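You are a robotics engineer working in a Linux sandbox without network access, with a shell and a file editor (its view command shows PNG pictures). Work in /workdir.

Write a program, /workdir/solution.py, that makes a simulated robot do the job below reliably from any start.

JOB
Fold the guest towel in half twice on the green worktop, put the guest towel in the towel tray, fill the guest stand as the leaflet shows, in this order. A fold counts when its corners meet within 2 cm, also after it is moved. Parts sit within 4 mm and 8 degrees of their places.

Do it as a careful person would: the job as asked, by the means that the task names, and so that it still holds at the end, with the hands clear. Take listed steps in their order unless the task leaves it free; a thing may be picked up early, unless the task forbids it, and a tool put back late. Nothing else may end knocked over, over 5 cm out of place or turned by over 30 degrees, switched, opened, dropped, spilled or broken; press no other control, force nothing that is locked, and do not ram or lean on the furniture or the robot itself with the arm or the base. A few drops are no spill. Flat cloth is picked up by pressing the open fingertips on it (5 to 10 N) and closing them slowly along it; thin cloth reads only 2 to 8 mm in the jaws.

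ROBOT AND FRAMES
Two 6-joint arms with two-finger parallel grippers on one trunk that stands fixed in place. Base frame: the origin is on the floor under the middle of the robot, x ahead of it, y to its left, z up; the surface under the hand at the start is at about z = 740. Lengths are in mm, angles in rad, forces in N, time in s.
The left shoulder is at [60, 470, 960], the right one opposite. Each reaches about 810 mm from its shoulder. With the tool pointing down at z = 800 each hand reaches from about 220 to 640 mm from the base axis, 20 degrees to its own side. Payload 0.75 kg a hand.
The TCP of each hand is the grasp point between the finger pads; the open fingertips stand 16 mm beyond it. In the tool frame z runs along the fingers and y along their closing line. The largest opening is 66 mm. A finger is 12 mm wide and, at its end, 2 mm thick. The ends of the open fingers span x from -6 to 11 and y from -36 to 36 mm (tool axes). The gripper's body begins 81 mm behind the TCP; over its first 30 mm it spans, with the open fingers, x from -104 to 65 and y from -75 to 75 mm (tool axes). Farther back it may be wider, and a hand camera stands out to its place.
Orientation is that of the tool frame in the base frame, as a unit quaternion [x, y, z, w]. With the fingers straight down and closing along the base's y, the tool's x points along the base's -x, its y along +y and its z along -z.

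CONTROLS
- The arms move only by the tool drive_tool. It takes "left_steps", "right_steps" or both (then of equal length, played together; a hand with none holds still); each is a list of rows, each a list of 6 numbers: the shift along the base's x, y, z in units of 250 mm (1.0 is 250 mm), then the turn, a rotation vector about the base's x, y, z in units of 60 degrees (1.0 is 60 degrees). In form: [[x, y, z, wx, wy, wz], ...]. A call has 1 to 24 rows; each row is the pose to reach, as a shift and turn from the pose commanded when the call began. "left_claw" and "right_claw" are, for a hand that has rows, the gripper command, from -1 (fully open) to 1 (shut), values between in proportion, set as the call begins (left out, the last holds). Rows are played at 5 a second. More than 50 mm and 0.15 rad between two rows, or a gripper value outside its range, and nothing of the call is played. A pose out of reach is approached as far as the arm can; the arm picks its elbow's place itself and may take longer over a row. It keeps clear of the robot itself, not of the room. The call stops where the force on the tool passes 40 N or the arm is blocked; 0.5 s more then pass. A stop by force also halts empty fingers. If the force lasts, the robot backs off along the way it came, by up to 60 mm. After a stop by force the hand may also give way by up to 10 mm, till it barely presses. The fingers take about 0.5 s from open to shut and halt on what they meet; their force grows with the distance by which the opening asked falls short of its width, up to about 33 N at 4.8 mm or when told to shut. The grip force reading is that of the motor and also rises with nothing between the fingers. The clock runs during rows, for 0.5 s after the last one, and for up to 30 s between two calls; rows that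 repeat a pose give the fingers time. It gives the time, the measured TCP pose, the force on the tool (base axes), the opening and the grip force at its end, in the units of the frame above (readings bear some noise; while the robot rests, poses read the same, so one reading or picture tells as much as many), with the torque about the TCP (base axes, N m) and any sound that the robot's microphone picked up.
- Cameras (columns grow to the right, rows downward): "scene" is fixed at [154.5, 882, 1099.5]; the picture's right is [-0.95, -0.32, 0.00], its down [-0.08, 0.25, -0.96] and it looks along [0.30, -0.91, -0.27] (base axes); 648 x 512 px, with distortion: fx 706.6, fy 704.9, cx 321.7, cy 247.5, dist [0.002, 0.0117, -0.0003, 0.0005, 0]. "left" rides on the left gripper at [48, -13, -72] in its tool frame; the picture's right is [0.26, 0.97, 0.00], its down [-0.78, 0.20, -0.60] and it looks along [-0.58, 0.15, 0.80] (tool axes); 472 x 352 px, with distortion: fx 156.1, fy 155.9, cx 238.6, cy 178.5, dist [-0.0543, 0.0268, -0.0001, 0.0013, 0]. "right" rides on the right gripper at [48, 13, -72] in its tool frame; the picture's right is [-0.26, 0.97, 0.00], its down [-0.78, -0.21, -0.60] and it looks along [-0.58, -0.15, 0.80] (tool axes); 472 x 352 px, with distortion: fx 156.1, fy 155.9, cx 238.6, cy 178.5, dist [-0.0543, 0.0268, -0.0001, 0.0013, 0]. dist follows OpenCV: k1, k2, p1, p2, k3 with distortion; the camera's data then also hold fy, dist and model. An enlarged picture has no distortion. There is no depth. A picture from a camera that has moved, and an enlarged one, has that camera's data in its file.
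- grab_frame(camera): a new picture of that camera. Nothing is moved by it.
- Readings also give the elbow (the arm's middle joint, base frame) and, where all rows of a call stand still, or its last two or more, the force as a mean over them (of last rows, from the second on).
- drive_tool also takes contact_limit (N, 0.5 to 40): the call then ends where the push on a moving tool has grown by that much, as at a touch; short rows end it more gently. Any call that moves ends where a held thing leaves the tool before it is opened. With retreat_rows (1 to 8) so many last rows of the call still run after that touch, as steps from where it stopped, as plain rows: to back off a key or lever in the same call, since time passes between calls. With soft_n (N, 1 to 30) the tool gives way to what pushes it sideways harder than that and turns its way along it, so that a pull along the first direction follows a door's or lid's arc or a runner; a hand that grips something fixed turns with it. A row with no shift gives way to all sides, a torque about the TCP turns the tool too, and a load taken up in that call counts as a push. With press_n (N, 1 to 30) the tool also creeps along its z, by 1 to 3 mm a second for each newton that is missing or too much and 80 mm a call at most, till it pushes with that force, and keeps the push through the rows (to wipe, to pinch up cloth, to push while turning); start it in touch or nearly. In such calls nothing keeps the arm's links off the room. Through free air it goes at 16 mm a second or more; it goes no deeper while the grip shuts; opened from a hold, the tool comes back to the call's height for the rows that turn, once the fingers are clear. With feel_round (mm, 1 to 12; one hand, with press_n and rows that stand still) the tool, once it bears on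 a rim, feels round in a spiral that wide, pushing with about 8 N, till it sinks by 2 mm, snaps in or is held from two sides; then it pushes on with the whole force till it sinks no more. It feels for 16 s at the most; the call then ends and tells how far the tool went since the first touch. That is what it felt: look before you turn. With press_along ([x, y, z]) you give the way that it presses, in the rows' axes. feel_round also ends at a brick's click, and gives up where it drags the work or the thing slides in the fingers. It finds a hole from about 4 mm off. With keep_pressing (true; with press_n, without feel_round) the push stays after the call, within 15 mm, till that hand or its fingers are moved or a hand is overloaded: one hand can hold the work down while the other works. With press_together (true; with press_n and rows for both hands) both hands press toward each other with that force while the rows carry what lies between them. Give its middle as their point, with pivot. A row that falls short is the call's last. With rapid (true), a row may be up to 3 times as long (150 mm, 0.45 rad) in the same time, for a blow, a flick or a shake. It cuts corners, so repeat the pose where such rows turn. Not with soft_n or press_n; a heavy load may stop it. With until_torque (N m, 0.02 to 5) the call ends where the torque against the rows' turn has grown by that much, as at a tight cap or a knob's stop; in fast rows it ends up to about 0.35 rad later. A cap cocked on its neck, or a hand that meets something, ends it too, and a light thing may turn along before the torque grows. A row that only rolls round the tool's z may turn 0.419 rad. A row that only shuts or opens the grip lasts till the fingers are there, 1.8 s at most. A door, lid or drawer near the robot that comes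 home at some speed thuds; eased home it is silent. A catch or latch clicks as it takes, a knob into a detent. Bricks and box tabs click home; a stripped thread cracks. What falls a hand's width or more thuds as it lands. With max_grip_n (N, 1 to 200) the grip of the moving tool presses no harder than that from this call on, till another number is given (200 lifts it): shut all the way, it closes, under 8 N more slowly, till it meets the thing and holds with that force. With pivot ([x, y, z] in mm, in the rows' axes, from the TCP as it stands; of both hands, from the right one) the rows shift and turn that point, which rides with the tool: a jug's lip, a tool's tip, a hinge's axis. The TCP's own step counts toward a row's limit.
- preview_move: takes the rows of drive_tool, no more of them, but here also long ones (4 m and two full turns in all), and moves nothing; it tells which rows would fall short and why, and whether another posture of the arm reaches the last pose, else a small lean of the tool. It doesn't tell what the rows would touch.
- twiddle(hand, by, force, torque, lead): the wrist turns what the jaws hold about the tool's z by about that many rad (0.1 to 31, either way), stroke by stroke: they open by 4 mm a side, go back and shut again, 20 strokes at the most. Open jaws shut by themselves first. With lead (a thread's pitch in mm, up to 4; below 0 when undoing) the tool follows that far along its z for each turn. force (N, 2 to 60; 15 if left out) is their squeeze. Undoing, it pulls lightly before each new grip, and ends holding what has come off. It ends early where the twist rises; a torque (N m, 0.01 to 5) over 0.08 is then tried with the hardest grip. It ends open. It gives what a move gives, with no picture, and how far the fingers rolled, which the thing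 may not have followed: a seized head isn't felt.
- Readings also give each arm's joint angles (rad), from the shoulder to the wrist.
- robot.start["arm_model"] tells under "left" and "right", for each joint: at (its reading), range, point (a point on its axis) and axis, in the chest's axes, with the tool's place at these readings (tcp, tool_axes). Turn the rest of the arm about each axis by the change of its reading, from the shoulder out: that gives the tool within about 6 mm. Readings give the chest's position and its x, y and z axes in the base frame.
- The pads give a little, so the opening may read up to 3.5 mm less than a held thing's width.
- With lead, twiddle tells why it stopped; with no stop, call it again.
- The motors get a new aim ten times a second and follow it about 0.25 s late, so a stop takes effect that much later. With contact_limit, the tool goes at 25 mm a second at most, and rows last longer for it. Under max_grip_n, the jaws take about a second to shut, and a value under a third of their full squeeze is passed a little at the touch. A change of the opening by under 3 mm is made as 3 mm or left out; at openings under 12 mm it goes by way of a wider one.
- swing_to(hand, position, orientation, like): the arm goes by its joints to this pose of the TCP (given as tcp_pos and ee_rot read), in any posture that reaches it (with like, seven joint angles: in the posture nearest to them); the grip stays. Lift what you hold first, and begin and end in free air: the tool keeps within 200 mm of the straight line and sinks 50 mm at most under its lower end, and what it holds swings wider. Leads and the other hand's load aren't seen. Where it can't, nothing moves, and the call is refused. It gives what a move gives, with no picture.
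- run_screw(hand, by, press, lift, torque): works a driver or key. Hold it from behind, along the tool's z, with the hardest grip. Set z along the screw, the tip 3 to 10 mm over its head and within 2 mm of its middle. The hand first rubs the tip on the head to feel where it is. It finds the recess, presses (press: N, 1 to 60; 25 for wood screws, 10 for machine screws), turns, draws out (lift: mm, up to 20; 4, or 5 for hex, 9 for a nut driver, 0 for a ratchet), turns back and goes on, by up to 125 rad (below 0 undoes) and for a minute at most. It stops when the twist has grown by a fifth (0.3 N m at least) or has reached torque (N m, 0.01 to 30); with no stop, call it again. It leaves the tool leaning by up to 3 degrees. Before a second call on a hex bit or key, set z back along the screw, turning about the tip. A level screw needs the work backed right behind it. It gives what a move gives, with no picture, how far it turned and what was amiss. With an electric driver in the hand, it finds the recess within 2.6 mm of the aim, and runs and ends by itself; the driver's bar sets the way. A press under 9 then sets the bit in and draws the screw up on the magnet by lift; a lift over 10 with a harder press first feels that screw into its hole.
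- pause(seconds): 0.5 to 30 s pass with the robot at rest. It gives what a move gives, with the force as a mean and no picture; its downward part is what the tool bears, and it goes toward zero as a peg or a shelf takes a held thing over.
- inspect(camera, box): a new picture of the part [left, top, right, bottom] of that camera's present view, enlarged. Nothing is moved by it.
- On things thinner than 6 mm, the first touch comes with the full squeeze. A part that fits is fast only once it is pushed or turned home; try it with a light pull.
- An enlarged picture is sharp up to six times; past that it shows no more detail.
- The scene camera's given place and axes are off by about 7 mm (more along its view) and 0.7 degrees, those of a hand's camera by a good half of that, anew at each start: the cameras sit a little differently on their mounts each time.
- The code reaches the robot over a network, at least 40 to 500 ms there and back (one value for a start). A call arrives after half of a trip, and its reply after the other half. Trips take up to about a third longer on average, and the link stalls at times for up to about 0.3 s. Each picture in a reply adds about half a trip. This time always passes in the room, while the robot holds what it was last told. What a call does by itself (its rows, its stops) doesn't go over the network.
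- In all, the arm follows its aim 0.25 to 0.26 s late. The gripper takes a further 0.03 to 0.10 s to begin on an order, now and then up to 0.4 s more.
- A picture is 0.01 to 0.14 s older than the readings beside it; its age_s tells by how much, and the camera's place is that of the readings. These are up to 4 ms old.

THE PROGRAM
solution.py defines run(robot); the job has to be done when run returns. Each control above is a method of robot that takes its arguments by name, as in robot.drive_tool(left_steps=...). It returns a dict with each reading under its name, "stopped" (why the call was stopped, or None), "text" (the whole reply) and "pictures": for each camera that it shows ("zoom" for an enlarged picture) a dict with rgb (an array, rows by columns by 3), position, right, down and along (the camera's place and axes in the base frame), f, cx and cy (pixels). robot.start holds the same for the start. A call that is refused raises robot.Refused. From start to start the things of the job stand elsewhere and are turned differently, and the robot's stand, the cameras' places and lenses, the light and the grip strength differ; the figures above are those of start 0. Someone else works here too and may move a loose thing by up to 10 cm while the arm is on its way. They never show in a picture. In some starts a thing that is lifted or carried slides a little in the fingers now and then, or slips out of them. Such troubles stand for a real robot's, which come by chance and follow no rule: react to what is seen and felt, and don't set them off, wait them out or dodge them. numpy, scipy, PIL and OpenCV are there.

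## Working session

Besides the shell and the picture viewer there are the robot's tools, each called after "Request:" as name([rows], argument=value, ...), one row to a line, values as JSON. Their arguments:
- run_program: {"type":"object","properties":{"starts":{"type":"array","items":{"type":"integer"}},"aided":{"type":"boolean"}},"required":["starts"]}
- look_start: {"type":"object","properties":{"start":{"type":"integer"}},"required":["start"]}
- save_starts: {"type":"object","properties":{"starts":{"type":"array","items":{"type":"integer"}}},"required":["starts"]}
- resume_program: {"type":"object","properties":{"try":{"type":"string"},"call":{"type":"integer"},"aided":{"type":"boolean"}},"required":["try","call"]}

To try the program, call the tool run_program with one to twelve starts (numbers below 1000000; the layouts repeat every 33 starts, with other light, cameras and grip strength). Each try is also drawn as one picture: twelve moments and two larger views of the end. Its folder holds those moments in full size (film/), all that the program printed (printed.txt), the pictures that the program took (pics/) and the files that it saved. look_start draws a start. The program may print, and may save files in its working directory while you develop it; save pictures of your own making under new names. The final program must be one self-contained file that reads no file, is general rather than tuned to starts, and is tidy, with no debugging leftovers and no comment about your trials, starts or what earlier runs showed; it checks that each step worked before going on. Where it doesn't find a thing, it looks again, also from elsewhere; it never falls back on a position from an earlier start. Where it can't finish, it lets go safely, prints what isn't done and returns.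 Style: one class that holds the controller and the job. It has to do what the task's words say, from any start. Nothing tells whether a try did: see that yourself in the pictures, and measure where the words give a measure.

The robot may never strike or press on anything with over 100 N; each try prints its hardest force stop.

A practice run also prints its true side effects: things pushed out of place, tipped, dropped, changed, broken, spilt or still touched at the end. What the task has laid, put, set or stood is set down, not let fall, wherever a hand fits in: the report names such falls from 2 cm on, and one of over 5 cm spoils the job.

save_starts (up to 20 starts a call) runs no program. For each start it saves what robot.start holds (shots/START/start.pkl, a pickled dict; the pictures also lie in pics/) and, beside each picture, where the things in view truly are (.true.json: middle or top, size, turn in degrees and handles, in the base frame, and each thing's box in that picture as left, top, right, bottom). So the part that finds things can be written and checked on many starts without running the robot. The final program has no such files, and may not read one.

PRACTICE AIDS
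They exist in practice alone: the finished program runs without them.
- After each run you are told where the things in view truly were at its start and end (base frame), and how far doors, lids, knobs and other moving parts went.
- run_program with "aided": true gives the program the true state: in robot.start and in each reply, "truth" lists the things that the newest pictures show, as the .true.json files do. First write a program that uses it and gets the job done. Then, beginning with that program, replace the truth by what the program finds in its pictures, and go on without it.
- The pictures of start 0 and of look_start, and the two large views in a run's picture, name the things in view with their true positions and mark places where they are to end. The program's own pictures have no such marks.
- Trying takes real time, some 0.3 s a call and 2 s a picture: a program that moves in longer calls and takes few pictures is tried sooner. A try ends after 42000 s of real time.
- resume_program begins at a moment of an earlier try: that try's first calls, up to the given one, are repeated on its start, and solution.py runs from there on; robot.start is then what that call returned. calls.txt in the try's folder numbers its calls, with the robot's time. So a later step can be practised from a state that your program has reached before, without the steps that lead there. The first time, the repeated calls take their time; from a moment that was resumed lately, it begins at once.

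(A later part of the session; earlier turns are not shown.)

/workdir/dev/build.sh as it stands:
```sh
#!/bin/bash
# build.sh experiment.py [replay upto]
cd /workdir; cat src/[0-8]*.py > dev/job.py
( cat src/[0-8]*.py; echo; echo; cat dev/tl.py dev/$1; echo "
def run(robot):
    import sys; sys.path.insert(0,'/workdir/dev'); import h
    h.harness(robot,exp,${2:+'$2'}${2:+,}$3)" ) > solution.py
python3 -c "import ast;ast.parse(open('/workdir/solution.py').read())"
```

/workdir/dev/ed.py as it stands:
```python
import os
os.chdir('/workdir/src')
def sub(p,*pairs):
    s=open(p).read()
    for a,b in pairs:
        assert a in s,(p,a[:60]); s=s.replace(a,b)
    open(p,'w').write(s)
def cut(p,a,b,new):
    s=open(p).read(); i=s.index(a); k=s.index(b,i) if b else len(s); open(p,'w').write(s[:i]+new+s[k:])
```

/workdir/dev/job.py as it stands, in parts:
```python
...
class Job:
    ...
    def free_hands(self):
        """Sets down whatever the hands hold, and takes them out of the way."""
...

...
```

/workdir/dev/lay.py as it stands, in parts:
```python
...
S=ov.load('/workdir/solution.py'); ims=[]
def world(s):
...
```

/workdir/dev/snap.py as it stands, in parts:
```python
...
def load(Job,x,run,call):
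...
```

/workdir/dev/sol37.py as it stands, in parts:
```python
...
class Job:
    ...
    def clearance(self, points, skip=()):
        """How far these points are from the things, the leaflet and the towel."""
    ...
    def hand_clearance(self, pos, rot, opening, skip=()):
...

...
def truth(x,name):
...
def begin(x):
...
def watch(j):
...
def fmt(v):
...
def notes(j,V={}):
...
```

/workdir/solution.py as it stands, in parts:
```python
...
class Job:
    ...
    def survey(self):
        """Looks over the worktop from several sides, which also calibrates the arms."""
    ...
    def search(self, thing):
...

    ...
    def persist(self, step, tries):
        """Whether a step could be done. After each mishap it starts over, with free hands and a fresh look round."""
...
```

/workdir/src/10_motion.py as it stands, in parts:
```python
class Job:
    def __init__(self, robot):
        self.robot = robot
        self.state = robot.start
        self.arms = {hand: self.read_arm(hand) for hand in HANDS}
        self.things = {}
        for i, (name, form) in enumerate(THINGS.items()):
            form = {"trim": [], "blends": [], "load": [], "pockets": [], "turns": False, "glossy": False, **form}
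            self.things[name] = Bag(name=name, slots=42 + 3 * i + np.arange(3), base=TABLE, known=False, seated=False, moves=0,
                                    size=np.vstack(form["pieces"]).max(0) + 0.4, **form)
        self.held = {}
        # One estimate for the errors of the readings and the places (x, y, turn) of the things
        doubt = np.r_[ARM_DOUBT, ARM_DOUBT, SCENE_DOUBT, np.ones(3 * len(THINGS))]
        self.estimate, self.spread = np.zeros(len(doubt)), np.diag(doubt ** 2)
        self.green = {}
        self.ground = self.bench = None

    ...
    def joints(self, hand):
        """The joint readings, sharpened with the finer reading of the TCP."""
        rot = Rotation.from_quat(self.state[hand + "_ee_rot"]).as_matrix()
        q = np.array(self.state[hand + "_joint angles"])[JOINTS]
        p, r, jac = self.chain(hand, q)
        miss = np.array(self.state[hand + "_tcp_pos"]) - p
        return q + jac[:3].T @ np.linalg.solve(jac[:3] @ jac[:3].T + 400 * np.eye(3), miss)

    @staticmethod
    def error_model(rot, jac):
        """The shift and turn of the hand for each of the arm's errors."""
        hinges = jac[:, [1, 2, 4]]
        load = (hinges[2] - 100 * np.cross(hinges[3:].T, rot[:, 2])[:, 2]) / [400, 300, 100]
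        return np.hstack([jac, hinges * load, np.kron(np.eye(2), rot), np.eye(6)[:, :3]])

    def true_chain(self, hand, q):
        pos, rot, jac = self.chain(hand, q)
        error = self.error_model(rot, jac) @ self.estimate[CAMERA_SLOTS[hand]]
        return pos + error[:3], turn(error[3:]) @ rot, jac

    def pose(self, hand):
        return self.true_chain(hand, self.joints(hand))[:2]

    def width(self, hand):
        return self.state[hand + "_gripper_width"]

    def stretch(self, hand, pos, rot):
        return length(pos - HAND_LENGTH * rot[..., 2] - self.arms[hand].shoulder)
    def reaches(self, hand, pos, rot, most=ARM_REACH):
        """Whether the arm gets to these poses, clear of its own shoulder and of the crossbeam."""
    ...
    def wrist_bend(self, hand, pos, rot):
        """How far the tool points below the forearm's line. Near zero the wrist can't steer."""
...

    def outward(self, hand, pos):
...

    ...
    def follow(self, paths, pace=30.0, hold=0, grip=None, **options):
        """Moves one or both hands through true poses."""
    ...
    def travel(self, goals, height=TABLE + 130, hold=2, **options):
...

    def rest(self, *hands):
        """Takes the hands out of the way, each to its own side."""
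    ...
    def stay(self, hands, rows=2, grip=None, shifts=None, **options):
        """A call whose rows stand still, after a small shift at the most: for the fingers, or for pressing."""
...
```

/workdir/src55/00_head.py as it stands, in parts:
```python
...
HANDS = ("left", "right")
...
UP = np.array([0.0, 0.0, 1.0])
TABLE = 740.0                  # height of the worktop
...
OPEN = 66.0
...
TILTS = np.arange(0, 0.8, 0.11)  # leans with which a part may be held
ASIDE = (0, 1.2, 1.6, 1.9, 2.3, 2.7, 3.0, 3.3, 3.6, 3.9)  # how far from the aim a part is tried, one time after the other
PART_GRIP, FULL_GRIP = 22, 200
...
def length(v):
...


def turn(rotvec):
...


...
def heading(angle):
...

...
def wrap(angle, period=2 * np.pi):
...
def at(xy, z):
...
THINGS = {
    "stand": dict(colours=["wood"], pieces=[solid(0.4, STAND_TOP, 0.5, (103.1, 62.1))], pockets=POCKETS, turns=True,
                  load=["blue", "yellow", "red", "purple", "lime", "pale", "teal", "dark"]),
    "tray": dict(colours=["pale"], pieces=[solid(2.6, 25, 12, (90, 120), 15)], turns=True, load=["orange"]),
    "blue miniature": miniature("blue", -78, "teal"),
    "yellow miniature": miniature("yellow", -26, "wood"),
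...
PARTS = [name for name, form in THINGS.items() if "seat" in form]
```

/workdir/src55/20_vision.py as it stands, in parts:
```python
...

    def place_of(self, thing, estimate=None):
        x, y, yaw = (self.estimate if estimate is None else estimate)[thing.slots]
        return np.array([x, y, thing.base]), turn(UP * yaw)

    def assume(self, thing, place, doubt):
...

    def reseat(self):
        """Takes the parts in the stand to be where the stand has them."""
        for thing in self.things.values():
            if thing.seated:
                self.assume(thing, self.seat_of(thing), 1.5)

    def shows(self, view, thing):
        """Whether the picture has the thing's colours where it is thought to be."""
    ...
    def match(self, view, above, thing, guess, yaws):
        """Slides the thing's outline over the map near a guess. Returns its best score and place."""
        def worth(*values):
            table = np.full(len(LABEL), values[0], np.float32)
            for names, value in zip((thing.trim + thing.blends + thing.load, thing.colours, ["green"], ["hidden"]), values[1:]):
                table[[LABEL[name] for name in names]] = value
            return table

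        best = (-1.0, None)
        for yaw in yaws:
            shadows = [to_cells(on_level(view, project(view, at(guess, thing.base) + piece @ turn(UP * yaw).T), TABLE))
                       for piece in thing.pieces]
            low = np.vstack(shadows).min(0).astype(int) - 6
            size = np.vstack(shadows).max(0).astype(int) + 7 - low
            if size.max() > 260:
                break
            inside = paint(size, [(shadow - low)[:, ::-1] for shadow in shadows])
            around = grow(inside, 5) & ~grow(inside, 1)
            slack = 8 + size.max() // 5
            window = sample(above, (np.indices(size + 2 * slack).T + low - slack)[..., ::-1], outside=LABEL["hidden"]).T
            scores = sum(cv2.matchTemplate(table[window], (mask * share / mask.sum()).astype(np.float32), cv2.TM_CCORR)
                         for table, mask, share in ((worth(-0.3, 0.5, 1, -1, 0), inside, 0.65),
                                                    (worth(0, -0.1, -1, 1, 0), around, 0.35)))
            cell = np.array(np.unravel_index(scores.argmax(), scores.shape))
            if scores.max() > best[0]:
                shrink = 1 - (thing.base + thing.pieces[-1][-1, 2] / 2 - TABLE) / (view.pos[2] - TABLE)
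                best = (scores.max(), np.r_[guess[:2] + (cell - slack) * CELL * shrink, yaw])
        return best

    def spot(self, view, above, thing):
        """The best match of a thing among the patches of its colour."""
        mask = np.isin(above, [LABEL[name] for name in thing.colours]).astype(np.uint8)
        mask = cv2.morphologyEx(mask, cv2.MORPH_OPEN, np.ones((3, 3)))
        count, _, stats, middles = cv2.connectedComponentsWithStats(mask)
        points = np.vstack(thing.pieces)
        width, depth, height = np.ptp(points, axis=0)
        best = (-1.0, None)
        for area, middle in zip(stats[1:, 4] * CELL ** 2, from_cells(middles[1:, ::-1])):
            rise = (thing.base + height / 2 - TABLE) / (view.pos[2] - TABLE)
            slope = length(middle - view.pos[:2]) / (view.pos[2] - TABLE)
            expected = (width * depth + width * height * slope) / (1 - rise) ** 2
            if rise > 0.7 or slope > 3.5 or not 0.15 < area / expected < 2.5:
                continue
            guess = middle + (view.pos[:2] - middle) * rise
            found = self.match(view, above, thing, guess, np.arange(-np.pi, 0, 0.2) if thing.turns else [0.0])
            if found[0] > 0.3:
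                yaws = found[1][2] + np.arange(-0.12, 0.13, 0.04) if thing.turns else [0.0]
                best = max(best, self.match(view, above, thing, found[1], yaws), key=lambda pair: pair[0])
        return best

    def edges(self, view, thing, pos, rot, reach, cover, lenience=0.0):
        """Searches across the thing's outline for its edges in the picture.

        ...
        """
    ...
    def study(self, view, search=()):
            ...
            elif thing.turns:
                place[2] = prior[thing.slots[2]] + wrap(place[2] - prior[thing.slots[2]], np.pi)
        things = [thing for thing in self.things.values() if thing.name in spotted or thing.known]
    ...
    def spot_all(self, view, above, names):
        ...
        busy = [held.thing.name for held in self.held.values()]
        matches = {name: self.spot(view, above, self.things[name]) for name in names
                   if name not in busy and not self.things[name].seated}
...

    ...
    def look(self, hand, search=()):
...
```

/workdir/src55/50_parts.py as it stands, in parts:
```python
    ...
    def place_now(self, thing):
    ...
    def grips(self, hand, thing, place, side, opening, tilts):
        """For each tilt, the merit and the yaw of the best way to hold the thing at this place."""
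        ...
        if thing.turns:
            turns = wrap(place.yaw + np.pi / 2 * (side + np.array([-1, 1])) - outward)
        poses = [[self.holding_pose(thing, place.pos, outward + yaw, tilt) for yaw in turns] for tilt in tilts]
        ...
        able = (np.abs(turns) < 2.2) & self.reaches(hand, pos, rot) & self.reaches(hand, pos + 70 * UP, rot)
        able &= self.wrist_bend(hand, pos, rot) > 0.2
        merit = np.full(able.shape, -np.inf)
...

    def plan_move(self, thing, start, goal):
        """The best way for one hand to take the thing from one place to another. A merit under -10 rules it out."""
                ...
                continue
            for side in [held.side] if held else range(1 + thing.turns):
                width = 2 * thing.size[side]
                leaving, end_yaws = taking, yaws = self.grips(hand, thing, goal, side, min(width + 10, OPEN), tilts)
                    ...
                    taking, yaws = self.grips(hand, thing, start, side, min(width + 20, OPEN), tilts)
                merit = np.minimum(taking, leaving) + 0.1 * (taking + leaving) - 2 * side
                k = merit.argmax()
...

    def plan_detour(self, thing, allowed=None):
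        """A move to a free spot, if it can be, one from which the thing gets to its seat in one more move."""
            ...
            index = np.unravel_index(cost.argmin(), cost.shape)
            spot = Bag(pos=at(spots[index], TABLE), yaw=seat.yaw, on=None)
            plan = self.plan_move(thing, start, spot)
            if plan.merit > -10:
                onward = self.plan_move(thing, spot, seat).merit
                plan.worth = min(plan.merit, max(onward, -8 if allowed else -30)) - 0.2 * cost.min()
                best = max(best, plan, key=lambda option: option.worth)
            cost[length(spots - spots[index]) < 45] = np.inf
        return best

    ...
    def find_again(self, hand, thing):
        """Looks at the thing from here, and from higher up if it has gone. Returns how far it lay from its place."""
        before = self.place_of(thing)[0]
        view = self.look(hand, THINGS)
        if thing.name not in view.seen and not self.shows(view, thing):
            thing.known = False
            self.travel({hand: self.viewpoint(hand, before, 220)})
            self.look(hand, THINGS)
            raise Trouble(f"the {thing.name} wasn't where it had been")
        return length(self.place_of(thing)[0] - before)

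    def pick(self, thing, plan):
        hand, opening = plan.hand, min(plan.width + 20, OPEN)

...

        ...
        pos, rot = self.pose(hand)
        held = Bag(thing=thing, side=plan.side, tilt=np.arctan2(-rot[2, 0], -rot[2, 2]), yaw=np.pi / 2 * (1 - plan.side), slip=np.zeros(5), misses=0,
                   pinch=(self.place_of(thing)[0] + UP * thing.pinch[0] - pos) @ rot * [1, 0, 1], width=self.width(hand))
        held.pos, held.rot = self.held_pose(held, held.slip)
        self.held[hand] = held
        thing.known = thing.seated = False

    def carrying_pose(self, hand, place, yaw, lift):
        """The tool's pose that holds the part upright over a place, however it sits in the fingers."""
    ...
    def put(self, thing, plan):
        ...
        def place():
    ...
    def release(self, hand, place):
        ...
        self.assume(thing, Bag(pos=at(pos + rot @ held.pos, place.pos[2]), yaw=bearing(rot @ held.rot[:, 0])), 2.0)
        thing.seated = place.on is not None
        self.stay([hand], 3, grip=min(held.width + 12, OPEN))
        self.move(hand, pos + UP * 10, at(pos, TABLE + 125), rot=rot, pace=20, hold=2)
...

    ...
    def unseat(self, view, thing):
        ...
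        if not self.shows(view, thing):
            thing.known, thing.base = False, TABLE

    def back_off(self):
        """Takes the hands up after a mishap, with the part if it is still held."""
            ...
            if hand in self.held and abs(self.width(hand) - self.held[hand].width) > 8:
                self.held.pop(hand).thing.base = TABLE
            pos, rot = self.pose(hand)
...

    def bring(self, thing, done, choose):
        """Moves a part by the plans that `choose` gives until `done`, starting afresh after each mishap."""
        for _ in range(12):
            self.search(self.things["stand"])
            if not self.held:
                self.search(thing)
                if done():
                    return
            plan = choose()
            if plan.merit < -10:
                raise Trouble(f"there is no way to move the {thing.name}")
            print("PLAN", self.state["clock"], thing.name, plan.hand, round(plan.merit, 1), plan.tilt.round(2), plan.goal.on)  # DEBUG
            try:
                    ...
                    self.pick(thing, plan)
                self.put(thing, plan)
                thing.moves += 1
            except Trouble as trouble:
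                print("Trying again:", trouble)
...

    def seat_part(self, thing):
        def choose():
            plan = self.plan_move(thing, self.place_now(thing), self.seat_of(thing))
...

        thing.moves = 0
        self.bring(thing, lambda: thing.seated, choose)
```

View /workdir/view/a.png

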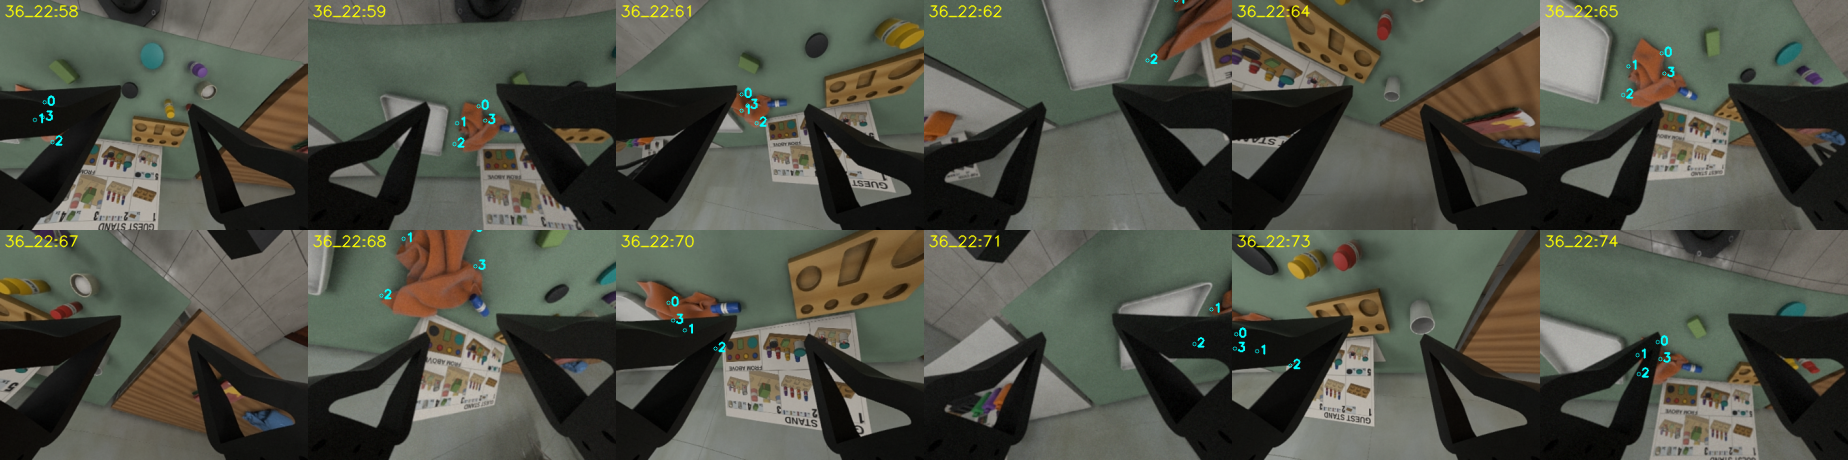

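```bash
cd /workdir/dev; cp -r ../src ../src65; python3 - <<'E'
from ed import *
sub('../src/00_head.py',
('''ASIDE = (0,''','''STEEP = np.array([0.62, 0.7])  # leans with which a fallen part is taken, to be stood up
ASIDE = (0,'''))
sub('../src/10_motion.py',
('''            form = {"trim": [], "blends": [], "load": [], "pockets": [], "turns": False, "glossy": False, **form}
            self.things[name] = Bag(name=name, slots=42 + 3 * i + np.arange(3), base=TABLE, known=False, seated=False, moves=0,
                                    size=np.vstack(form["pieces"]).max(0) + 0.4, **form)
''','''            form = {"trim": [], "blends": [], "load": [], "pockets": [], "glossy": False, **form}
            self.things[name] = Bag(name=name, slots=42 + 3 * i + np.arange(3), base=TABLE, moves=0,
                                    known=False, seated=False, upset=False, **form)
            self.set_shape(self.things[name], lying=False)
'''))
sub('../src/20_vision.py',
('''    def place_of(self, thing''','''    @staticmethod
    def set_shape(thing, lying):
        """Takes the thing to stand upright, or to lie on its side with its top toward its own y."""
        form = THINGS[thing.name]
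        thing.lying, thing.turns, thing.pieces, thing.pinch = lying, lying or "turns" in form, form["pieces"], form.get("pinch")
        if lying:
            radius = thing.pieces[0][::32, 0].max()
            thing.pieces = [(piece - UP * thing.pinch[0]) @ turn([np.pi / 2, 0, 0]) + UP * radius for piece in thing.pieces]
            thing.pinch = (radius + 1, 6)
        thing.size = np.abs(np.vstack(thing.pieces)).max(0) + 0.4

    def place_of(self, thing'''),
('''    def reseat(self):''','''    @staticmethod
    def lose(thing):
        """Notes that a thing has to be looked for, and that a tall one may have fallen over."""
        thing.known, thing.base, thing.upset = False, TABLE, thing.lying or thing.size[2] > 60

    def reseat(self):'''),
('''thing.pieces[-1][-1, 2] / 2''','''thing.size[2] / 2'''),
('''np.arange(-np.pi, 0, 0.2) if thing.turns else [0.0])''','''np.arange(-np.pi, np.pi * thing.lying, 0.2) if thing.turns else [0.0])'''),
('''                yaws = found[1][2] + np.arange(-0.12, 0.13, 0.04) if thing.turns else [0.0]
''','''                yaws = found[1][2] + np.arange(-0.12, 0.13, 0.04) if thing.turns else np.zeros(1)
                yaws = np.r_[yaws, yaws + np.pi] if thing.lying else yaws
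'''),
('''wrap(place[2] - prior[thing.slots[2]], np.pi)''','''wrap(place[2] - prior[thing.slots[2]], np.pi * (1 + thing.lying))'''),
('''        matches = {name: self.spot(view, above, self.things[name]) for name in names''','''        matches = {name: self.spot_either_way(view, above, self.things[name]) for name in names'''),
('''    def edges(self, view''','''    def spot_either_way(self, view, above, thing):
        """Spots a thing and, if it may have fallen over, tells whether it stands or lies."""
        found = self.spot(view, above, thing)
        if thing.upset:
            self.set_shape(thing, not thing.lying)
            other = self.spot(view, above, thing)
            print("   either", len(self.robot.log), thing.name, thing.lying, "%.2f %.2f" % (other[0], found[0]), fmt(other[1]), fmt(found[1]))  # DEBUG
            if other[0] > max(found[0] + 0.05 * thing.known, 0.66):
                thing.known = False
                return other
            self.set_shape(thing, not thing.lying)
        return found

    def edges(self, view'''))
sub('../src/50_parts.py',
('''            turns = wrap(place.yaw + np.pi / 2 * (side + np.array([-1, 1])) - outward)''',
 '''            turns = wrap(place.yaw + np.pi / 2 * (side + np.array([-1] if thing.lying else [-1, 1])) - outward)'''),
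('''            for side in [held.side] if held else range(1 + thing.turns):
                width = 2 * thing.size[side]''','''            for side in [held.side] if held else (0, 2) if thing.lying else range(1 + thing.turns):
                width = 2 * thing.size[side % 2]'''),
('''(taking + leaving) - 2 * side''','''(taking + leaving) - 2 * (side % 2)'''),
('''    def plan_detour(self''','''    def plan_righting(self, thing, start):
        """The best grip on a fallen part with the wrist toward its top, so that the hand can stand it up."""
        plans, width = [], 2 * thing.size[0]
        for hand in HANDS:
            for side, tilts in ((0, STEEP), (2, -STEEP)):
                merits, yaws = self.grips(hand, thing, start, side, min(width + 20, OPEN), tilts)
                plans += [Bag(merit=merit + 10 * (abs(tilt) - 0.5), hand=hand, width=width, tilt=tilt, yaw=yaw, side=side,
                              start=start, goal=None) for merit, yaw, tilt in zip(merits, yaws, tilts)]
        return max(plans, key=lambda plan: plan.merit)

    def plan_detour(self'''),
('''            spot = Bag(pos=at(spots[index], TABLE), yaw=seat.yaw, on=None)
            plan = self.plan_move(thing, start, spot)
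            if plan.merit > -10:
                onward = self.plan_move(thing, spot, seat).merit
                plan.worth = min(plan.merit, max(onward, -8 if allowed else -30)) - 0.2 * cost.min()
                best = max(best, plan, key=lambda option: option.worth)
''','''            for yaw in np.arange(0, 6.2, 0.7) if thing.lying else [seat.yaw]:
                spot = Bag(pos=at(spots[index], TABLE), yaw=yaw, on=None)
                plan = self.plan_move(thing, start, spot)
                if plan.merit > -10:
                    onward = self.plan_righting(thing, spot) if thing.lying else self.plan_move(thing, spot, seat)
                    plan.worth = min(plan.merit, max(onward.merit, -8 if allowed else -30)) - 0.2 * cost.min()
                    best = max(best, plan, key=lambda option: option.worth)
'''),
('''Returns how far it lay from its place."""
        before = self.place_of(thing)[0]
        view = self.look(hand, THINGS)
        if thing.name not in view.seen and not self.shows(view, thing):
            thing.known = False
''','''Returns how far its top lay from its place."""
        def top():
            pos, rot = self.place_of(thing)
            return pos + rot @ thing.pieces[-1][-32:].mean(0)

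        before = top()
        view = self.look(hand, THINGS)
        if thing.name not in view.seen and not (thing.known and self.shows(view, thing)):
            self.lose(thing)
'''),
('''        return length(self.place_of(thing)[0] - before)

    def pick''','''        return length(top() - before)

    def pick'''),
('''        held = Bag(thing=thing, side=plan.side, tilt=np.arctan2(-rot[2, 0], -rot[2, 2]), yaw=np.pi / 2 * (1 - plan.side), slip=np.zeros(5), misses=0,
                   pinch=(self.place_of(thing)[0] + UP * thing.pinch[0] - pos) @ rot * [1, 0, 1], width=self.width(hand))
''','''        held = Bag(thing=thing, side=plan.side, tilt=np.arctan2(-rot[2, 0], -rot[2, 2]), yaw=np.pi / 2 * (1 - plan.side),
                   pinch=(self.place_of(thing)[0] + UP * thing.pinch[0] - pos) @ rot * [1, 0, 1], width=self.width(hand),
                   slip=np.zeros(5), misses=0)
        if plan.goal is None:
            self.set_shape(thing, lying=False)
            held.tilt, held.side, held.misses = held.tilt - held.yaw, 0, len(ASIDE)
'''),
('''        thing.seated = place.on is not None
''','''        thing.seated, thing.upset = place.on is not None, thing.lying
'''),
('''            thing.known, thing.base = False, TABLE
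''','''            self.lose(thing)
'''),
('''                self.held.pop(hand).thing.base = TABLE''','''                self.lose(self.held.pop(hand).thing)'''),
('''                if done():
                    return
            plan = choose()
''','''                if done() and not thing.lying:
                    return
            plan = self.plan_righting(thing, self.place_now(thing)) if thing.lying else choose()
            if thing.lying and (self.held or plan.merit < -5):
                plan = self.plan_detour(thing)
'''),
('''plan.tilt.round(2), plan.goal.on)  # DEBUG''','''plan.tilt.round(2), plan.goal.on if plan.goal else "UP", thing.lying)  # DEBUG'''),
('''                self.put(thing, plan)
                thing.moves += 1
''','''                if plan.goal:
                    self.put(thing, plan)
                    thing.moves += 1
'''),
('''        for _ in range(12):
            self.search''','''        for _ in range(15):
            self.search'''))
E
cat > l1.py <<'E'
def exp(x):
    j=begin(x); notes(j); watch(j); rng=np.random.default_rng(int(x.start['left_tcp_pos'][0]*10))
    for n in list(rng.permutation(PARTS[:4])[:2])+['tumbler']:
        n=str(n); t=j.things[n]
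        try:
            for k in range(3):
                plan=j.plan_detour(t,lambda P,t:(j.clearance(P,[n])>75)&(j.ground.margin[::8,::8]>100))
                if plan.merit<-10: break
                try: j.pick(t,plan); break
                except Trouble: j.back_off()
            if not j.held: print('skip',n); continue
            h=plan.hand; p=plan.goal.pos; d=rng.uniform(-np.pi,np.pi)
            pos,rot=j.carrying_pose(h,plan.goal,j.outward(h,p),100); j.travel({h:(pos,rot)})
            for k in range(40):
                r2=turn(heading(d)*(0.5 if n!='tumbler' else 0.8))@rot; p2=pos-UP*(88 if n!='tumbler' else 92)
                if j.reaches(h,p2,r2) and j.hand_clearance(p2,r2,60)>0 and j.wrist_bend(h,p2,r2)>0.2: break
                d+=0.16
            else: print('cannot lay',n); j.free_hands(); continue
            j.follow({h:[(pos,r2),(p2,r2)]},hold=2); j.stay([h],5,grip=OPEN); j.follow({h:[(pos,r2)]})
            j.back_off(); x.grab_frame(camera='scene'); T=truth(x,n); print(x.tag(),'LAID',n,T['centre'],T['yaw'],T['tilt'],'cap %.2f'%wrap(d-np.pi/2))
            j.bring(t,lambda:True,lambda:j.plan_detour(t))
            T=truth(x,n); print(x.tag(),'RIGHTED',n,T['centre'],T['tilt'])
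        except Trouble as e:
            print(x.tag(),'TROUBLE',e)
            if j.held: return
            j.back_off()
    j.rest(*HANDS)
E
./build.sh l1.py; python3 - <<'E'
import pickle,numpy as np
st=pickle.load(open('/workdir/shots/0/start.pkl','rb')); print(st['arm_model']['left']['range'])
E
python3 snap.py sol37.py 36_22 56 2>&1 | tail -1; cat lay.py | head -30
```

```text
[[-3.05433, 3.05433], [-1.81514, 1.22173], [0.0, 0.0], [0.03491, 3.10669], [-3.05433, 3.05433], [-1.8326, 2.19911], [-3.05433, 3.05433]]
"""bench and parking plans on all layouts from the truth"""
import ov,h,u,numpy as np,cv2,sys,pickle,time
S=ov.load('/workdir/solution.py'); ims=[]
def world(s):
    j=S.Job(h.Proxy(None,'29_14')); T=u.truth0(s)
    for n,t in j.things.items():
        tt=T.get(h.NAME.get(n,n))
        if tt: j.assume(t,S.Bag(pos=S.at(tt.get('centre',tt.get('top')),740),yaw=np.radians(tt['yaw'])),1)
    P=lambda p:S.paint(S.MAP_SHAPE,[S.to_cells(p)[:,::-1]])
    w=T.get('green worktop') or dict(top=[602,-197],size=[1320,730],yaw=-90); top=P(u.rect(w['top'],w['size'],w['yaw'],740)); leaf=np.zeros(S.MAP_SHAPE,bool)
    l=T.get('leaflet'); c=l['centre'] if l else np.array(T['guest stand']['centre'])+[200,-100,0]
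    leaf=(S.MAP_POINTS[...,0]>c[0]-65)&(abs(S.MAP_POINTS[...,1]-c[1])<150)
    t=T['guest towel']
    j.ground=S.Bag(margin=S.ndimage.distance_transform_edt(np.pad(top&~leaf,1))[1:-1,1:-1]*2,towel=P(np.array(t['corners']+t['own_corners'])),leaflet=S.ndimage.maximum_filter(np.cumsum(leaf,0)*4,(13,15)).clip(0,270))
    return j
if __name__=='__main__':
  for s in range(33):
    j=world(s); t0=time.time(); j.bench=j.choose_bench(); out=[]
    def bring(t,done,choose):
        for k in range(3):
            if done(): return
            p=choose()
            if p.merit<-10: out.append(t.name+' FAIL'); t.known=False; return
            j.assume(t,p.goal,1); out.append('%s%s%d%s'%(t.name[:3],p.hand[0].upper(),p.merit,'' if p.goal.pos[1]>j.bench.middle[1] else '*'))
    j.bring=bring; j.clear_bench(); print(s,S.fmt(j.bench),' '.join(out),'%.0fs'%(time.time()-t0))
```

```bash
cd /workdir/dev; python3 - <<'E'
from ed import *
sub('../src/20_vision.py',('thing.pieces[0][::32, 0].max()','thing.pieces[0][:, 0].max()'))
sub('../src/50_parts.py',('able &= self.wrist_bend(hand, pos, rot) > 0.2','able &= np.abs(self.wrist_bend(hand, pos, rot) - 1.1) < 0.9'))
E
./build.sh l1.py; ls snaps | grep 36_22; cat > l2.py <<'E'
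from lay import *
rng=np.random.default_rng(0)
for s in range(0,33,1):
    j=world(s); n=S.PARTS[[0,1,2,3,5][s%5]]; t=j.things[n]; j.set_shape(t,True); j.estimate[t.slots[2]]=rng.uniform(-3.14,3.14); t0=time.time(); o=[]
    p=j.plan_righting(t,j.place_now(t))
    if p.merit<-5:
        d=j.plan_detour(t); o.append('detour %.0f'%d.merit)
        if d.merit>-10: j.assume(t,d.goal,1); p=j.plan_righting(t,j.place_now(t))
    o.append('right %.0f %.2f %s'%(p.merit,p.tilt,p.hand[0]))
    j.set_shape(t,False); t.known=False; j.held[p.hand]=S.Bag(thing=t,side=0,tilt=p.tilt-np.pi/2*(1-p.side),slip=np.zeros(5))
    d=j.plan_detour(t); print(s,n[:3],*o,'put %.0f'%d.merit,'%.0fs'%(time.time()-t0),end=' | ')
E
python3 l2.py
```

```text
36_22_56.pkl
0 blu detour 2 right 10 0.70 l put 5 1s | 1 yel detour 9 right 10 0.70 l put 5 0s | 2 red detour 4 right 8 0.70 l put 5 1s | 3 pur right 11 0.62 r put -7 0s | 4 tum detour 11 right 10 0.70 l put 6 0s | 5 blu detour 14 right 12 0.62 r put -6 0s | 6 yel detour 12 right 11 0.62 l put -4 1s | 7 red right 11 0.70 l put 5 0s | 8 pur detour 11 right 9 0.70 l put 5 0s | 9 tum right 10 0.70 l put 5 0s | 10 blu detour 4 right 8 0.70 l put 5 1s | 11 yel right 11 0.70 r put 4 0s | 12 red detour -inf right -22 0.70 r put 4 1s | 13 pur right 8 0.70 l put 5 0s | 14 tum detour 12 right 12 0.70 r put 5 0s | 15 blu right 4 -0.62 l put 6 0s | 16 yel detour -inf right -inf 0.62 l put -4 1s | 17 red right 10 0.70 l put 5 0s | 18 pur detour 3 right 10 0.70 l put 5 1s | 19 tum right 11 0.70 l put 5 0s | 20 blu detour 10 right 9 0.70 l put 5 1s | 21 yel right 8 -0.62 l put 9 0s | 22 red detour 12 right 9 0.70 l put 5 0s | 23 pur detour 2 right 10 0.70 l put 5 1s | 24 tum detour 12 right 11 0.70 l put 5 0s | 25 blu detour 10 right 11 0.70 r put 3 0s | 26 yel detour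 10 right 10 0.70 l put 5 0s | 27 red right 6 0.70 l put 5 1s | 28 pur detour 12 right 10 0.70 l put 5 0s | 29 tum detour 12 right 10 0.70 l put 7 0s | 30 blu detour 11 right 10 0.62 l put -4 1s | 31 yel right 7 -0.62 l put 9 0s | 32 red right 1 -0.62 l put 9 0s | 
```

Request:
run_program(starts=[34,41,50,61], aided=true)

```text
start 34: the program ran to its end; ended at 282 s after 180 calls; force stops 0; side effects: none; picture: runs/066_start34/film.png
truly, at the start (base frame, mm): guest towel middle [458.0, -266.0, 763.0], its own corners [[376.0, -271.0, 743.0], [463.0, -329.0, 743.0], [599.0, -313.0, 743.0], [380.0, -273.0, 797.0]], 24% lying open; towel tray top [534.0, -540.0, 744.0], turned -91.0 degrees; cotton pot middle [291.0, 298.0, 761.0], turned -70.0 degrees; guest tumbler middle [308.0, -33.0, 776.0], turned -122.0 degrees; wrapped guest soap middle [560.0, -25.0, 754.0], turned -31.0 degrees; blue miniature middle [360.0, 141.0, 777.0], turned -57.0 degrees; yellow miniature middle [426.0, 76.0, 777.0], turned -1.0 degrees; red miniature middle [284.0, 108.0, 777.0], turned 172.0 degrees; purple miniature middle [480.0, 13.0, 777.0], turned 89.0 degrees; pot lid middle [418.0, 236.0, 747.0], turned -158.0 degrees; tumbler cover middle [405.0, -82.0, 747.0], turned -1.0 degrees; guest stand middle [541.0, 148.0, 751.0], turned -90.0 degrees; towel tray middle [534.0, -540.0, 752.0], turned -91.0 degrees
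truly, at the end (base frame, mm): guest towel middle [458.0, -266.0, 763.0], its own corners [[376.0, -271.0, 743.0], [463.0, -329.0, 743.0], [599.0, -313.0, 743.0], [380.0, -273.0, 797.0]], 24% lying open; green worktop top [602.0, -197.0, 740.0], turned -90.0 degrees; towel tray top [534.0, -540.0, 744.0], turned -91.0 degrees; cotton pot middle [291.0, 298.0, 761.0], turned -70.0 degrees; guest tumbler middle [324.0, -36.0, 776.0], turned 144.0 degrees; wrapped guest soap middle [560.0, -25.0, 754.0], turned -31.0 degrees; blue miniature middle [360.0, 141.0, 777.0], turned -57.0 degrees; yellow miniature middle [323.0, 368.0, 777.0], turned 150.0 degrees; red miniature middle [284.0, 108.0, 777.0], turned 172.0 degrees; purple miniature middle [371.0, 414.0, 777.0], turned 71.0 degrees; pot lid middle [418.0, 236.0, 747.0], turned -158.0 degrees; tumbler cover middle [405.0, -82.0, 747.0], turned -1.0 degrees; towel tray middle [534.0, -540.0, 752.0], turned -91.0 degrees

start 41: the program ran to its end; ended at 202 s after 138 calls; force stops 0; side effects: none; picture: runs/066_start41/film.png
truly, at the start (base frame, mm): guest towel middle [443.0, -131.0, 764.0], its own corners [[339.0, -139.0, 743.0], [441.0, -192.0, 743.0], [568.0, -202.0, 743.0], [374.0, -122.0, 797.0]], 22% lying open; green worktop top [598.0, -60.0, 740.0], turned -87.0 degrees; cotton pot middle [397.0, 297.0, 761.0], turned 131.0 degrees; guest tumbler middle [388.0, 490.0, 776.0], turned -28.0 degrees; wrapped guest soap middle [467.0, 122.0, 754.0], turned 132.0 degrees; blue miniature middle [520.0, 450.0, 777.0], turned -23.0 degrees; yellow miniature middle [305.0, 82.0, 777.0], turned 78.0 degrees; red miniature middle [559.0, 44.0, 777.0], turned -119.0 degrees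; purple miniature middle [277.0, 353.0, 777.0], turned -3.0 degrees; pot lid middle [334.0, 4.0, 747.0], turned -116.0 degrees; tumbler cover middle [431.0, 27.0, 747.0], turned -162.0 degrees; guest stand middle [518.0, 281.0, 751.0], turned -87.0 degrees; leaflet middle [727.0, 266.0, 873.0], turned -90.0 degrees
truly, at the end (base frame, mm): guest towel middle [443.0, -131.0, 764.0], its own corners [[339.0, -139.0, 743.0], [441.0, -192.0, 743.0], [568.0, -202.0, 743.0], [374.0, -122.0, 797.0]], 22% lying open; green worktop top [598.0, -60.0, 740.0], turned -87.0 degrees; towel tray top [578.0, -452.0, 744.0], turned -87.0 degrees; cotton pot middle [397.0, 297.0, 761.0], turned 131.0 degrees; guest tumbler middle [389.0, 496.0, 776.0], turned 175.0 degrees; wrapped guest soap middle [467.0, 122.0, 754.0], turned 132.0 degrees; blue miniature middle [390.0, 221.0, 777.0], turned -7.0 degrees; yellow miniature middle [305.0, 82.0, 777.0], turned 78.0 degrees; red miniature middle [559.0, 44.0, 777.0], turned -119.0 degrees; purple miniature middle [309.0, 479.0, 777.0], turned 99.0 degrees; pot lid middle [334.0, 4.0, 747.0], turned -116.0 degrees; tumbler cover middle [431.0, 27.0, 747.0], turned -162.0 degrees; guest stand middle [518.0, 281.0, 751.0], turned -87.0 degrees; towel tray middle [578.0, -452.0, 752.0], turned -87.0 degrees

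start 50: the program ran to its end; ended at 220 s after 137 calls; force stops 0; side effects: none; picture: runs/066_start50/film.png
truly, at the start (base frame, mm): guest towel middle [473.0, -161.0, 763.0], its own corners [[386.0, -155.0, 743.0], [470.0, -223.0, 743.0], [599.0, -227.0, 743.0], [398.0, -152.0, 798.0]], 23% lying open; green worktop top [611.0, -89.0, 740.0], turned -91.0 degrees; towel tray top [478.0, -468.0, 744.0], turned -110.0 degrees; cotton pot middle [317.0, 242.0, 761.0], turned 180.0 degrees; guest tumbler middle [326.0, 418.0, 776.0], turned 129.0 degrees; wrapped guest soap middle [597.0, 68.0, 754.0], turned -24.0 degrees; blue miniature middle [412.0, -27.0, 777.0], turned 78.0 degrees; yellow miniature middle [423.0, 170.0, 777.0], turned 129.0 degrees; red miniature middle [419.0, 423.0, 777.0], turned -94.0 degrees; purple miniature middle [510.0, 101.0, 777.0], turned 24.0 degrees; pot lid middle [440.0, 336.0, 747.0], turned 100.0 degrees; tumbler cover middle [350.0, 52.0, 747.0], turned 175.0 degrees; towel tray middle [478.0, -468.0, 752.0], turned -110.0 degrees; leaflet middle [744.0, 50.0, 873.0], turned -92.0 degrees
truly, at the end (base frame, mm): guest towel middle [473.0, -161.0, 763.0], its own corners [[386.0, -155.0, 743.0], [470.0, -223.0, 743.0], [599.0, -227.0, 743.0], [398.0, -152.0, 798.0]], 23% lying open; green worktop top [611.0, -89.0, 740.0], turned -91.0 degrees; towel tray top [478.0, -468.0, 744.0], turned -110.0 degrees; cotton pot middle [317.0, 242.0, 761.0], turned 180.0 degrees; guest tumbler middle [347.0, 458.0, 776.0], turned 92.0 degrees; wrapped guest soap middle [597.0, 68.0, 754.0], turned -24.0 degrees; blue miniature middle [344.0, 315.0, 777.0], turned -74.0 degrees; yellow miniature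 middle [344.0, 170.0, 777.0], turned -118.0 degrees; red miniature middle [419.0, 423.0, 777.0], turned -94.0 degrees; purple miniature middle [514.0, 99.0, 777.0], turned 24.0 degrees; pot lid middle [440.0, 336.0, 747.0], turned 100.0 degrees; tumbler cover middle [350.0, 52.0, 747.0], turned 175.0 degrees; towel tray middle [478.0, -468.0, 752.0], turned -110.0 degrees; guest stand middle [556.0, 257.0, 751.0], turned -91.0 degrees

start 61: the program ran to its end; ended at 180 s after 112 calls; force stops 0; side effects: none; picture: runs/066_start61/film.png
truly, at the start (base frame, mm): guest towel middle [523.0, -252.0, 763.0], its own corners [[432.0, -242.0, 743.0], [515.0, -315.0, 743.0], [650.0, -328.0, 743.0], [445.0, -224.0, 787.0]], 24% lying open; green worktop top [609.0, -174.0, 740.0], turned -90.0 degrees; towel tray top [509.0, -555.0, 744.0], turned -84.0 degrees; cotton pot middle [447.0, -22.0, 761.0], turned -8.0 degrees; guest tumbler middle [433.0, 287.0, 776.0], turned -66.0 degrees; wrapped guest soap middle [582.0, -99.0, 754.0], turned -91.0 degrees; blue miniature middle [345.0, 412.0, 777.0], turned -166.0 degrees; yellow miniature middle [404.0, 207.0, 777.0], turned -82.0 degrees; red miniature middle [334.0, 133.0, 777.0], turned -118.0 degrees; purple miniature middle [300.0, 301.0, 777.0], turned 30.0 degrees; pot lid middle [443.0, 87.0, 747.0], turned -102.0 degrees; tumbler cover middle [344.0, -130.0, 747.0], turned -125.0 degrees; guest stand middle [550.0, 171.0, 751.0], turned -90.0 degrees; towel tray middle [509.0, -555.0, 752.0], turned -84.0 degrees
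truly, at the end (base frame, mm): guest towel middle [523.0, -252.0, 763.0], its own corners [[432.0, -242.0, 743.0], [515.0, -315.0, 743.0], [650.0, -328.0, 743.0], [445.0, -224.0, 787.0]], 24% lying open; green worktop top [609.0, -174.0, 740.0], turned -90.0 degrees; towel tray top [509.0, -555.0, 744.0], turned -84.0 degrees; cotton pot middle [447.0, -22.0, 761.0], turned -8.0 degrees; guest tumbler middle [437.0, 285.0, 776.0], turned -62.0 degrees; wrapped guest soap middle [582.0, -99.0, 754.0], turned -91.0 degrees; blue miniature middle [345.0, 412.0, 777.0], turned -166.0 degrees; yellow miniature middle [347.0, 109.0, 753.0], turned -82.0 degrees; red miniature middle [334.0, 133.0, 777.0], turned -118.0 degrees; purple miniature middle [409.0, 364.0, 777.0], turned 140.0 degrees; pot lid middle [443.0, 87.0, 747.0], turned -102.0 degrees; tumbler cover middle [344.0, -130.0, 747.0], turned -125.0 degrees; towel tray middle [509.0, -555.0, 752.0], turned -84.0 degrees; guest stand middle [550.0, 171.0, 751.0], turned -90.0 degrees
```

```bash
cd /workdir/runs; for d in 066*; do echo $d; grep -v "either\|sunk\|held" $d/out.txt | cut -c1-130; done
```

```text
066_start34
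[32 t42 r52] LAID yellow miniature [392.0, 48.0, 753.0] -90.0 90 cap -0.03
PLAN 44.9 yellow miniature left 10.5 0.33 None True
   true 56 738.0 90
PLAN 75.9 yellow miniature left 10.1 0.7 UP True
PLAN 93.1 yellow miniature left 4.9 -0.87 None False
   true 77 740.0 0
[77 t109 r132] RIGHTED yellow miniature [323.0, 368.0, 777.0] 0
[91 t131 r157] LAID purple miniature [401.0, 46.0, 753.0] 136.0 90 cap -2.36
PLAN 134.2 purple miniature left 10.5 0.33 None True
   true 116 738.0 90
PLAN 173.0 purple miniature left 9.8 0.7 UP True
PLAN 189.1 purple miniature left 5.1 -0.87 None False
   true 136 740.0 0
[136 t206 r239] RIGHTED purple miniature [371.0, 414.0, 777.0] 0
[149 t229 r265] LAID tumbler [377.0, 7.0, 764.0] -170.0 88 cap -0.97
PLAN 232.1 tumbler right 11.1 0.7 UP True
PLAN 250.2 tumbler right 5.2 -0.87 None False
Trying again: the tumbler has turned in the fingers
PLAN 260.4 tumbler right 5.8 -0.77 None False
   true 179 740.0 0
[179 t279 r327] RIGHTED tumbler [324.0, -36.0, 776.0] 0
[180 t282 r329] end
066_start41
[31 t41 r53] LAID blue miniature [327.0, 246.0, 753.0] -126.0 90 cap -0.70
PLAN 43.7 blue miniature left 4.2 -0.62 UP True
PLAN 60.8 blue miniature left 8.9 0.95 None False
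   true 56 740.0 0
[56 t77 r97] RIGHTED blue miniature [390.0, 221.0, 777.0] 0
[70 t98 r120] LAID purple miniature [327.0, 419.0, 753.0] 77.0 90 cap -0.15
PLAN 100.7 purple miniature left 0.7 -0.62 UP True
PLAN 114.4 purple miniature left 8.9 0.95 None False
   true 93 740.0 0
[93 t131 r159] RIGHTED purple miniature [309.0, 479.0, 777.0] 0
[106 t152 r182] LAID tumbler [432.0, 465.0, 764.0] -129.0 88 cap -0.93
PLAN 163.9 tumbler left 7.1 -0.62 UP True
PLAN 182.6 tumbler left 7.9 0.96 None False
   true 137 740.0 0
[137 t198 r237] RIGHTED tumbler [389.0, 496.0, 776.0] 0
[138 t202 r240] end
066_start50
[31 t46 r62] LAID yellow miniature [371.0, -83.0, 753.0] -104.0 90 cap 3.08
PLAN 50.1 yellow miniature left 10.8 0.7 UP True
PLAN 69.5 yellow miniature left 4.4 -0.88 None False
   true 58 740.0 0
[58 t88 r116] RIGHTED yellow miniature [344.0, 170.0, 777.0] 0
[72 t113 r144] LAID blue miniature [373.0, -65.0, 753.0] -108.0 90 cap 3.03
PLAN 117.0 blue miniature left 10.9 0.7 UP True
PLAN 136.1 blue miniature left 5.0 -0.87 None False
   true 98 740.0 0
[98 t154 r191] RIGHTED blue miniature [344.0, 315.0, 777.0] 0
[112 t178 r217] LAID tumbler [363.0, 475.0, 764.0] 110.0 88 cap 0.32
PLAN 180.3 tumbler left -0.3 -0.62 UP True
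PLAN 197.1 tumbler left 9.3 0.95 None False
   true 136 740.0 0
[136 t216 r263] RIGHTED tumbler [347.0, 458.0, 776.0] 0
[137 t220 r266] end
066_start61
[39 t54 r70] LAID yellow miniature [347.0, 109.0, 753.0] -82.0 90 cap -2.91
[42 t58 r77] TROUBLE there is no way to move the yellow miniature
[55 t85 r107] LAID purple miniature [341.0, 278.0, 753.0] 102.0 90 cap -2.44
PLAN 88.5 purple miniature left 12.7 0.33 None True
   true 77 734.0 90
PLAN 119.2 purple miniature left 10.4 0.7 UP True
PLAN 131.3 purple miniature left 4.8 -0.87 None False
   true 96 740.0 0
[96 t149 r184] RIGHTED purple miniature [409.0, 364.0, 777.0] 0
[108 t172 r211] LAID tumbler [437.0, 285.0, 776.0] -62.0 0 cap -2.20
[111 t175 r218] RIGHTED tumbler [437.0, 285.0, 776.0] 0
[112 t180 r220] end
```

```bash
cd /workdir/runs; grep -h "either.*tumbler\|LAID tumb" 066_start{34,41,50}/out.txt | cut -c1-100 | sed 's/either //; s/tumbler//' | head -40; cd ../dev; python3 - <<'E'
from ed import *
sub('../src/50_parts.py',
('''    def seat_part(self, thing):
''','''    def make_room(self, thing):
        """Sets aside the neighbours that leave the fingers no room round a part."""
        def gap(other):
            return length((self.place_of(other)[0] - middle)[:2])

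        def plan(other):
            return self.plan_detour(other, lambda spots, _: length(spots - middle) > 150)

        self.search(thing)
        middle = self.place_of(thing)[0]
        for other in sorted(map(self.things.get, PARTS), key=gap):
            if gap(other) > 130 or self.plan_detour(thing).merit > -10:
                return
            if other.known and not other.seated and plan(other).merit > -10:
                self.bring(other, lambda: gap(other) > 130, lambda: plan(other))

    def seat_part(self, thing):
'''),
('''        thing.moves = 0
        self.bring(thing, lambda: thing.seated, choose)''','''        if not thing.seated:
            thing.moves = 0
            self.make_room(thing)
            self.bring(thing, lambda: thing.seated, choose)'''))
E
cat > o4.py <<'E'
def exp(x):
    j=begin(x); notes(j)
    for k in range(4):
        if j.state['clock']>680: break
        if not j.persist(j.do_towel,1): j.persist(j.free_hands,2); j.survey()
        j.rest(*HANDS)
E
./build.sh o4.py; cp ../solution.py sol67.py; cat tt.sh
```

```text
[149 t229 r265] LAID  [377.0, 7.0, 764.0] -170.0 88 cap -0.97
   151  True 0.82 0.60 [385,-14,-3.0] [373,22,0]
   152  False 0.49 0.63 [372,-4.2,0] [384,22,0.02]
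   155  False 0.57 0.81 [385,-22,0] [381,20,0.1]
   157  False -1.00 0.82 None [381,20,0.1]
[106 t152 r182] LAID  [432.0, 465.0, 764.0] -129.0 88 cap -0.93
   108  True 0.52 0.36 [456,455,-2.1] [380,287,0]
   109  True 0.70 0.50 [497,-511,-1.5] [463,-464,0]
   111  False 0.50 0.65 [215,-176,0] [665,-398,-3.1]
   112  False -1.00 -1.00 None None
   114  False 0.46 0.92 [432,442,0] [454,452,-2.2]
   115  False 0.41 0.66 [616,-352,0] [661,-361,-1.6]
   118  False 0.61 0.90 [444,452,0] [422,475,0.9]
   120  False 0.57 0.89 [438,457,0] [423,474,0.9]
[112 t178 r217] LAID  [363.0, 475.0, 764.0] 110.0 88 cap 0.32
   114  True 0.82 0.52 [384,485,-1.2] [366,454,0]
   115  False 0.46 0.55 [220,-290,0] [216,-292,6.3]
   118  False 0.62 0.90 [374,478,0] [345,472,1.9]
   120  False 0.56 0.88 [368,475,0] [347,472,1.9]
#!/bin/bash
# one line per cycle
W=400 ./t.sh $1 $2 | python3 -c "
import sys,re
for l in sys.stdin:
    l=l.rstrip()
    if 'out.txt' in l: print('\n'+l.split('/')[0],end='')
    elif l.startswith('CYCLE'): print('\n  ',end='')
    elif m:=re.search(r'took (\d+) l([\d.]+).* r([\d.]+)',l): print('%s%s'%(m[1],'x' if min(float(m[2]),float(m[3]))<0.1 else ''),end=' ')
    elif m:=re.search(r'(\d+) t\d+ crown (.*)',l): print('cr@'+m[1],[a for a,b in eval(m[2]) if a>135 and b<6.8],end=' ')
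    elif m:=re.search(r'(\d+) t\d+ (dump|missed|unseen)',l): print(m[2]+'@'+m[1],end=' ')
    elif m:=re.search(r'(\d+) t\d+ (sheet|stowed).*siz=(\S+) fil=([\d.]+).* C(\[.*)',l):
        import numpy as np; C=np.array(eval(m[5]))[:,:2]; d=np.linalg.norm(C[:,None]-C,axis=2)
        print(m[2][:2]+'@'+m[1],m[3],'e%d'%(d.max() if d.max()<150 else max(d[0,3],d[1,2])),end=' ')
    elif 'STOP' in l: print('STOP@'+l.split()[1]+('slip'+l[l.index('(')+1] if 'left the tool' in l else l[10:70]),end=' ')
    elif l.startswith('TROUBLE'): print('' if 'stopped in' in l else '!'+l[8:70].replace('Mishap: ',''),end=' ')
    elif 'SHORT' in l: print('S@'+l.split()[1],end=' ')
    elif not re.search(r' (lift|over|end|close|put|diagonal)\b',l): print('\n',l[:150],end='')
print()"
```

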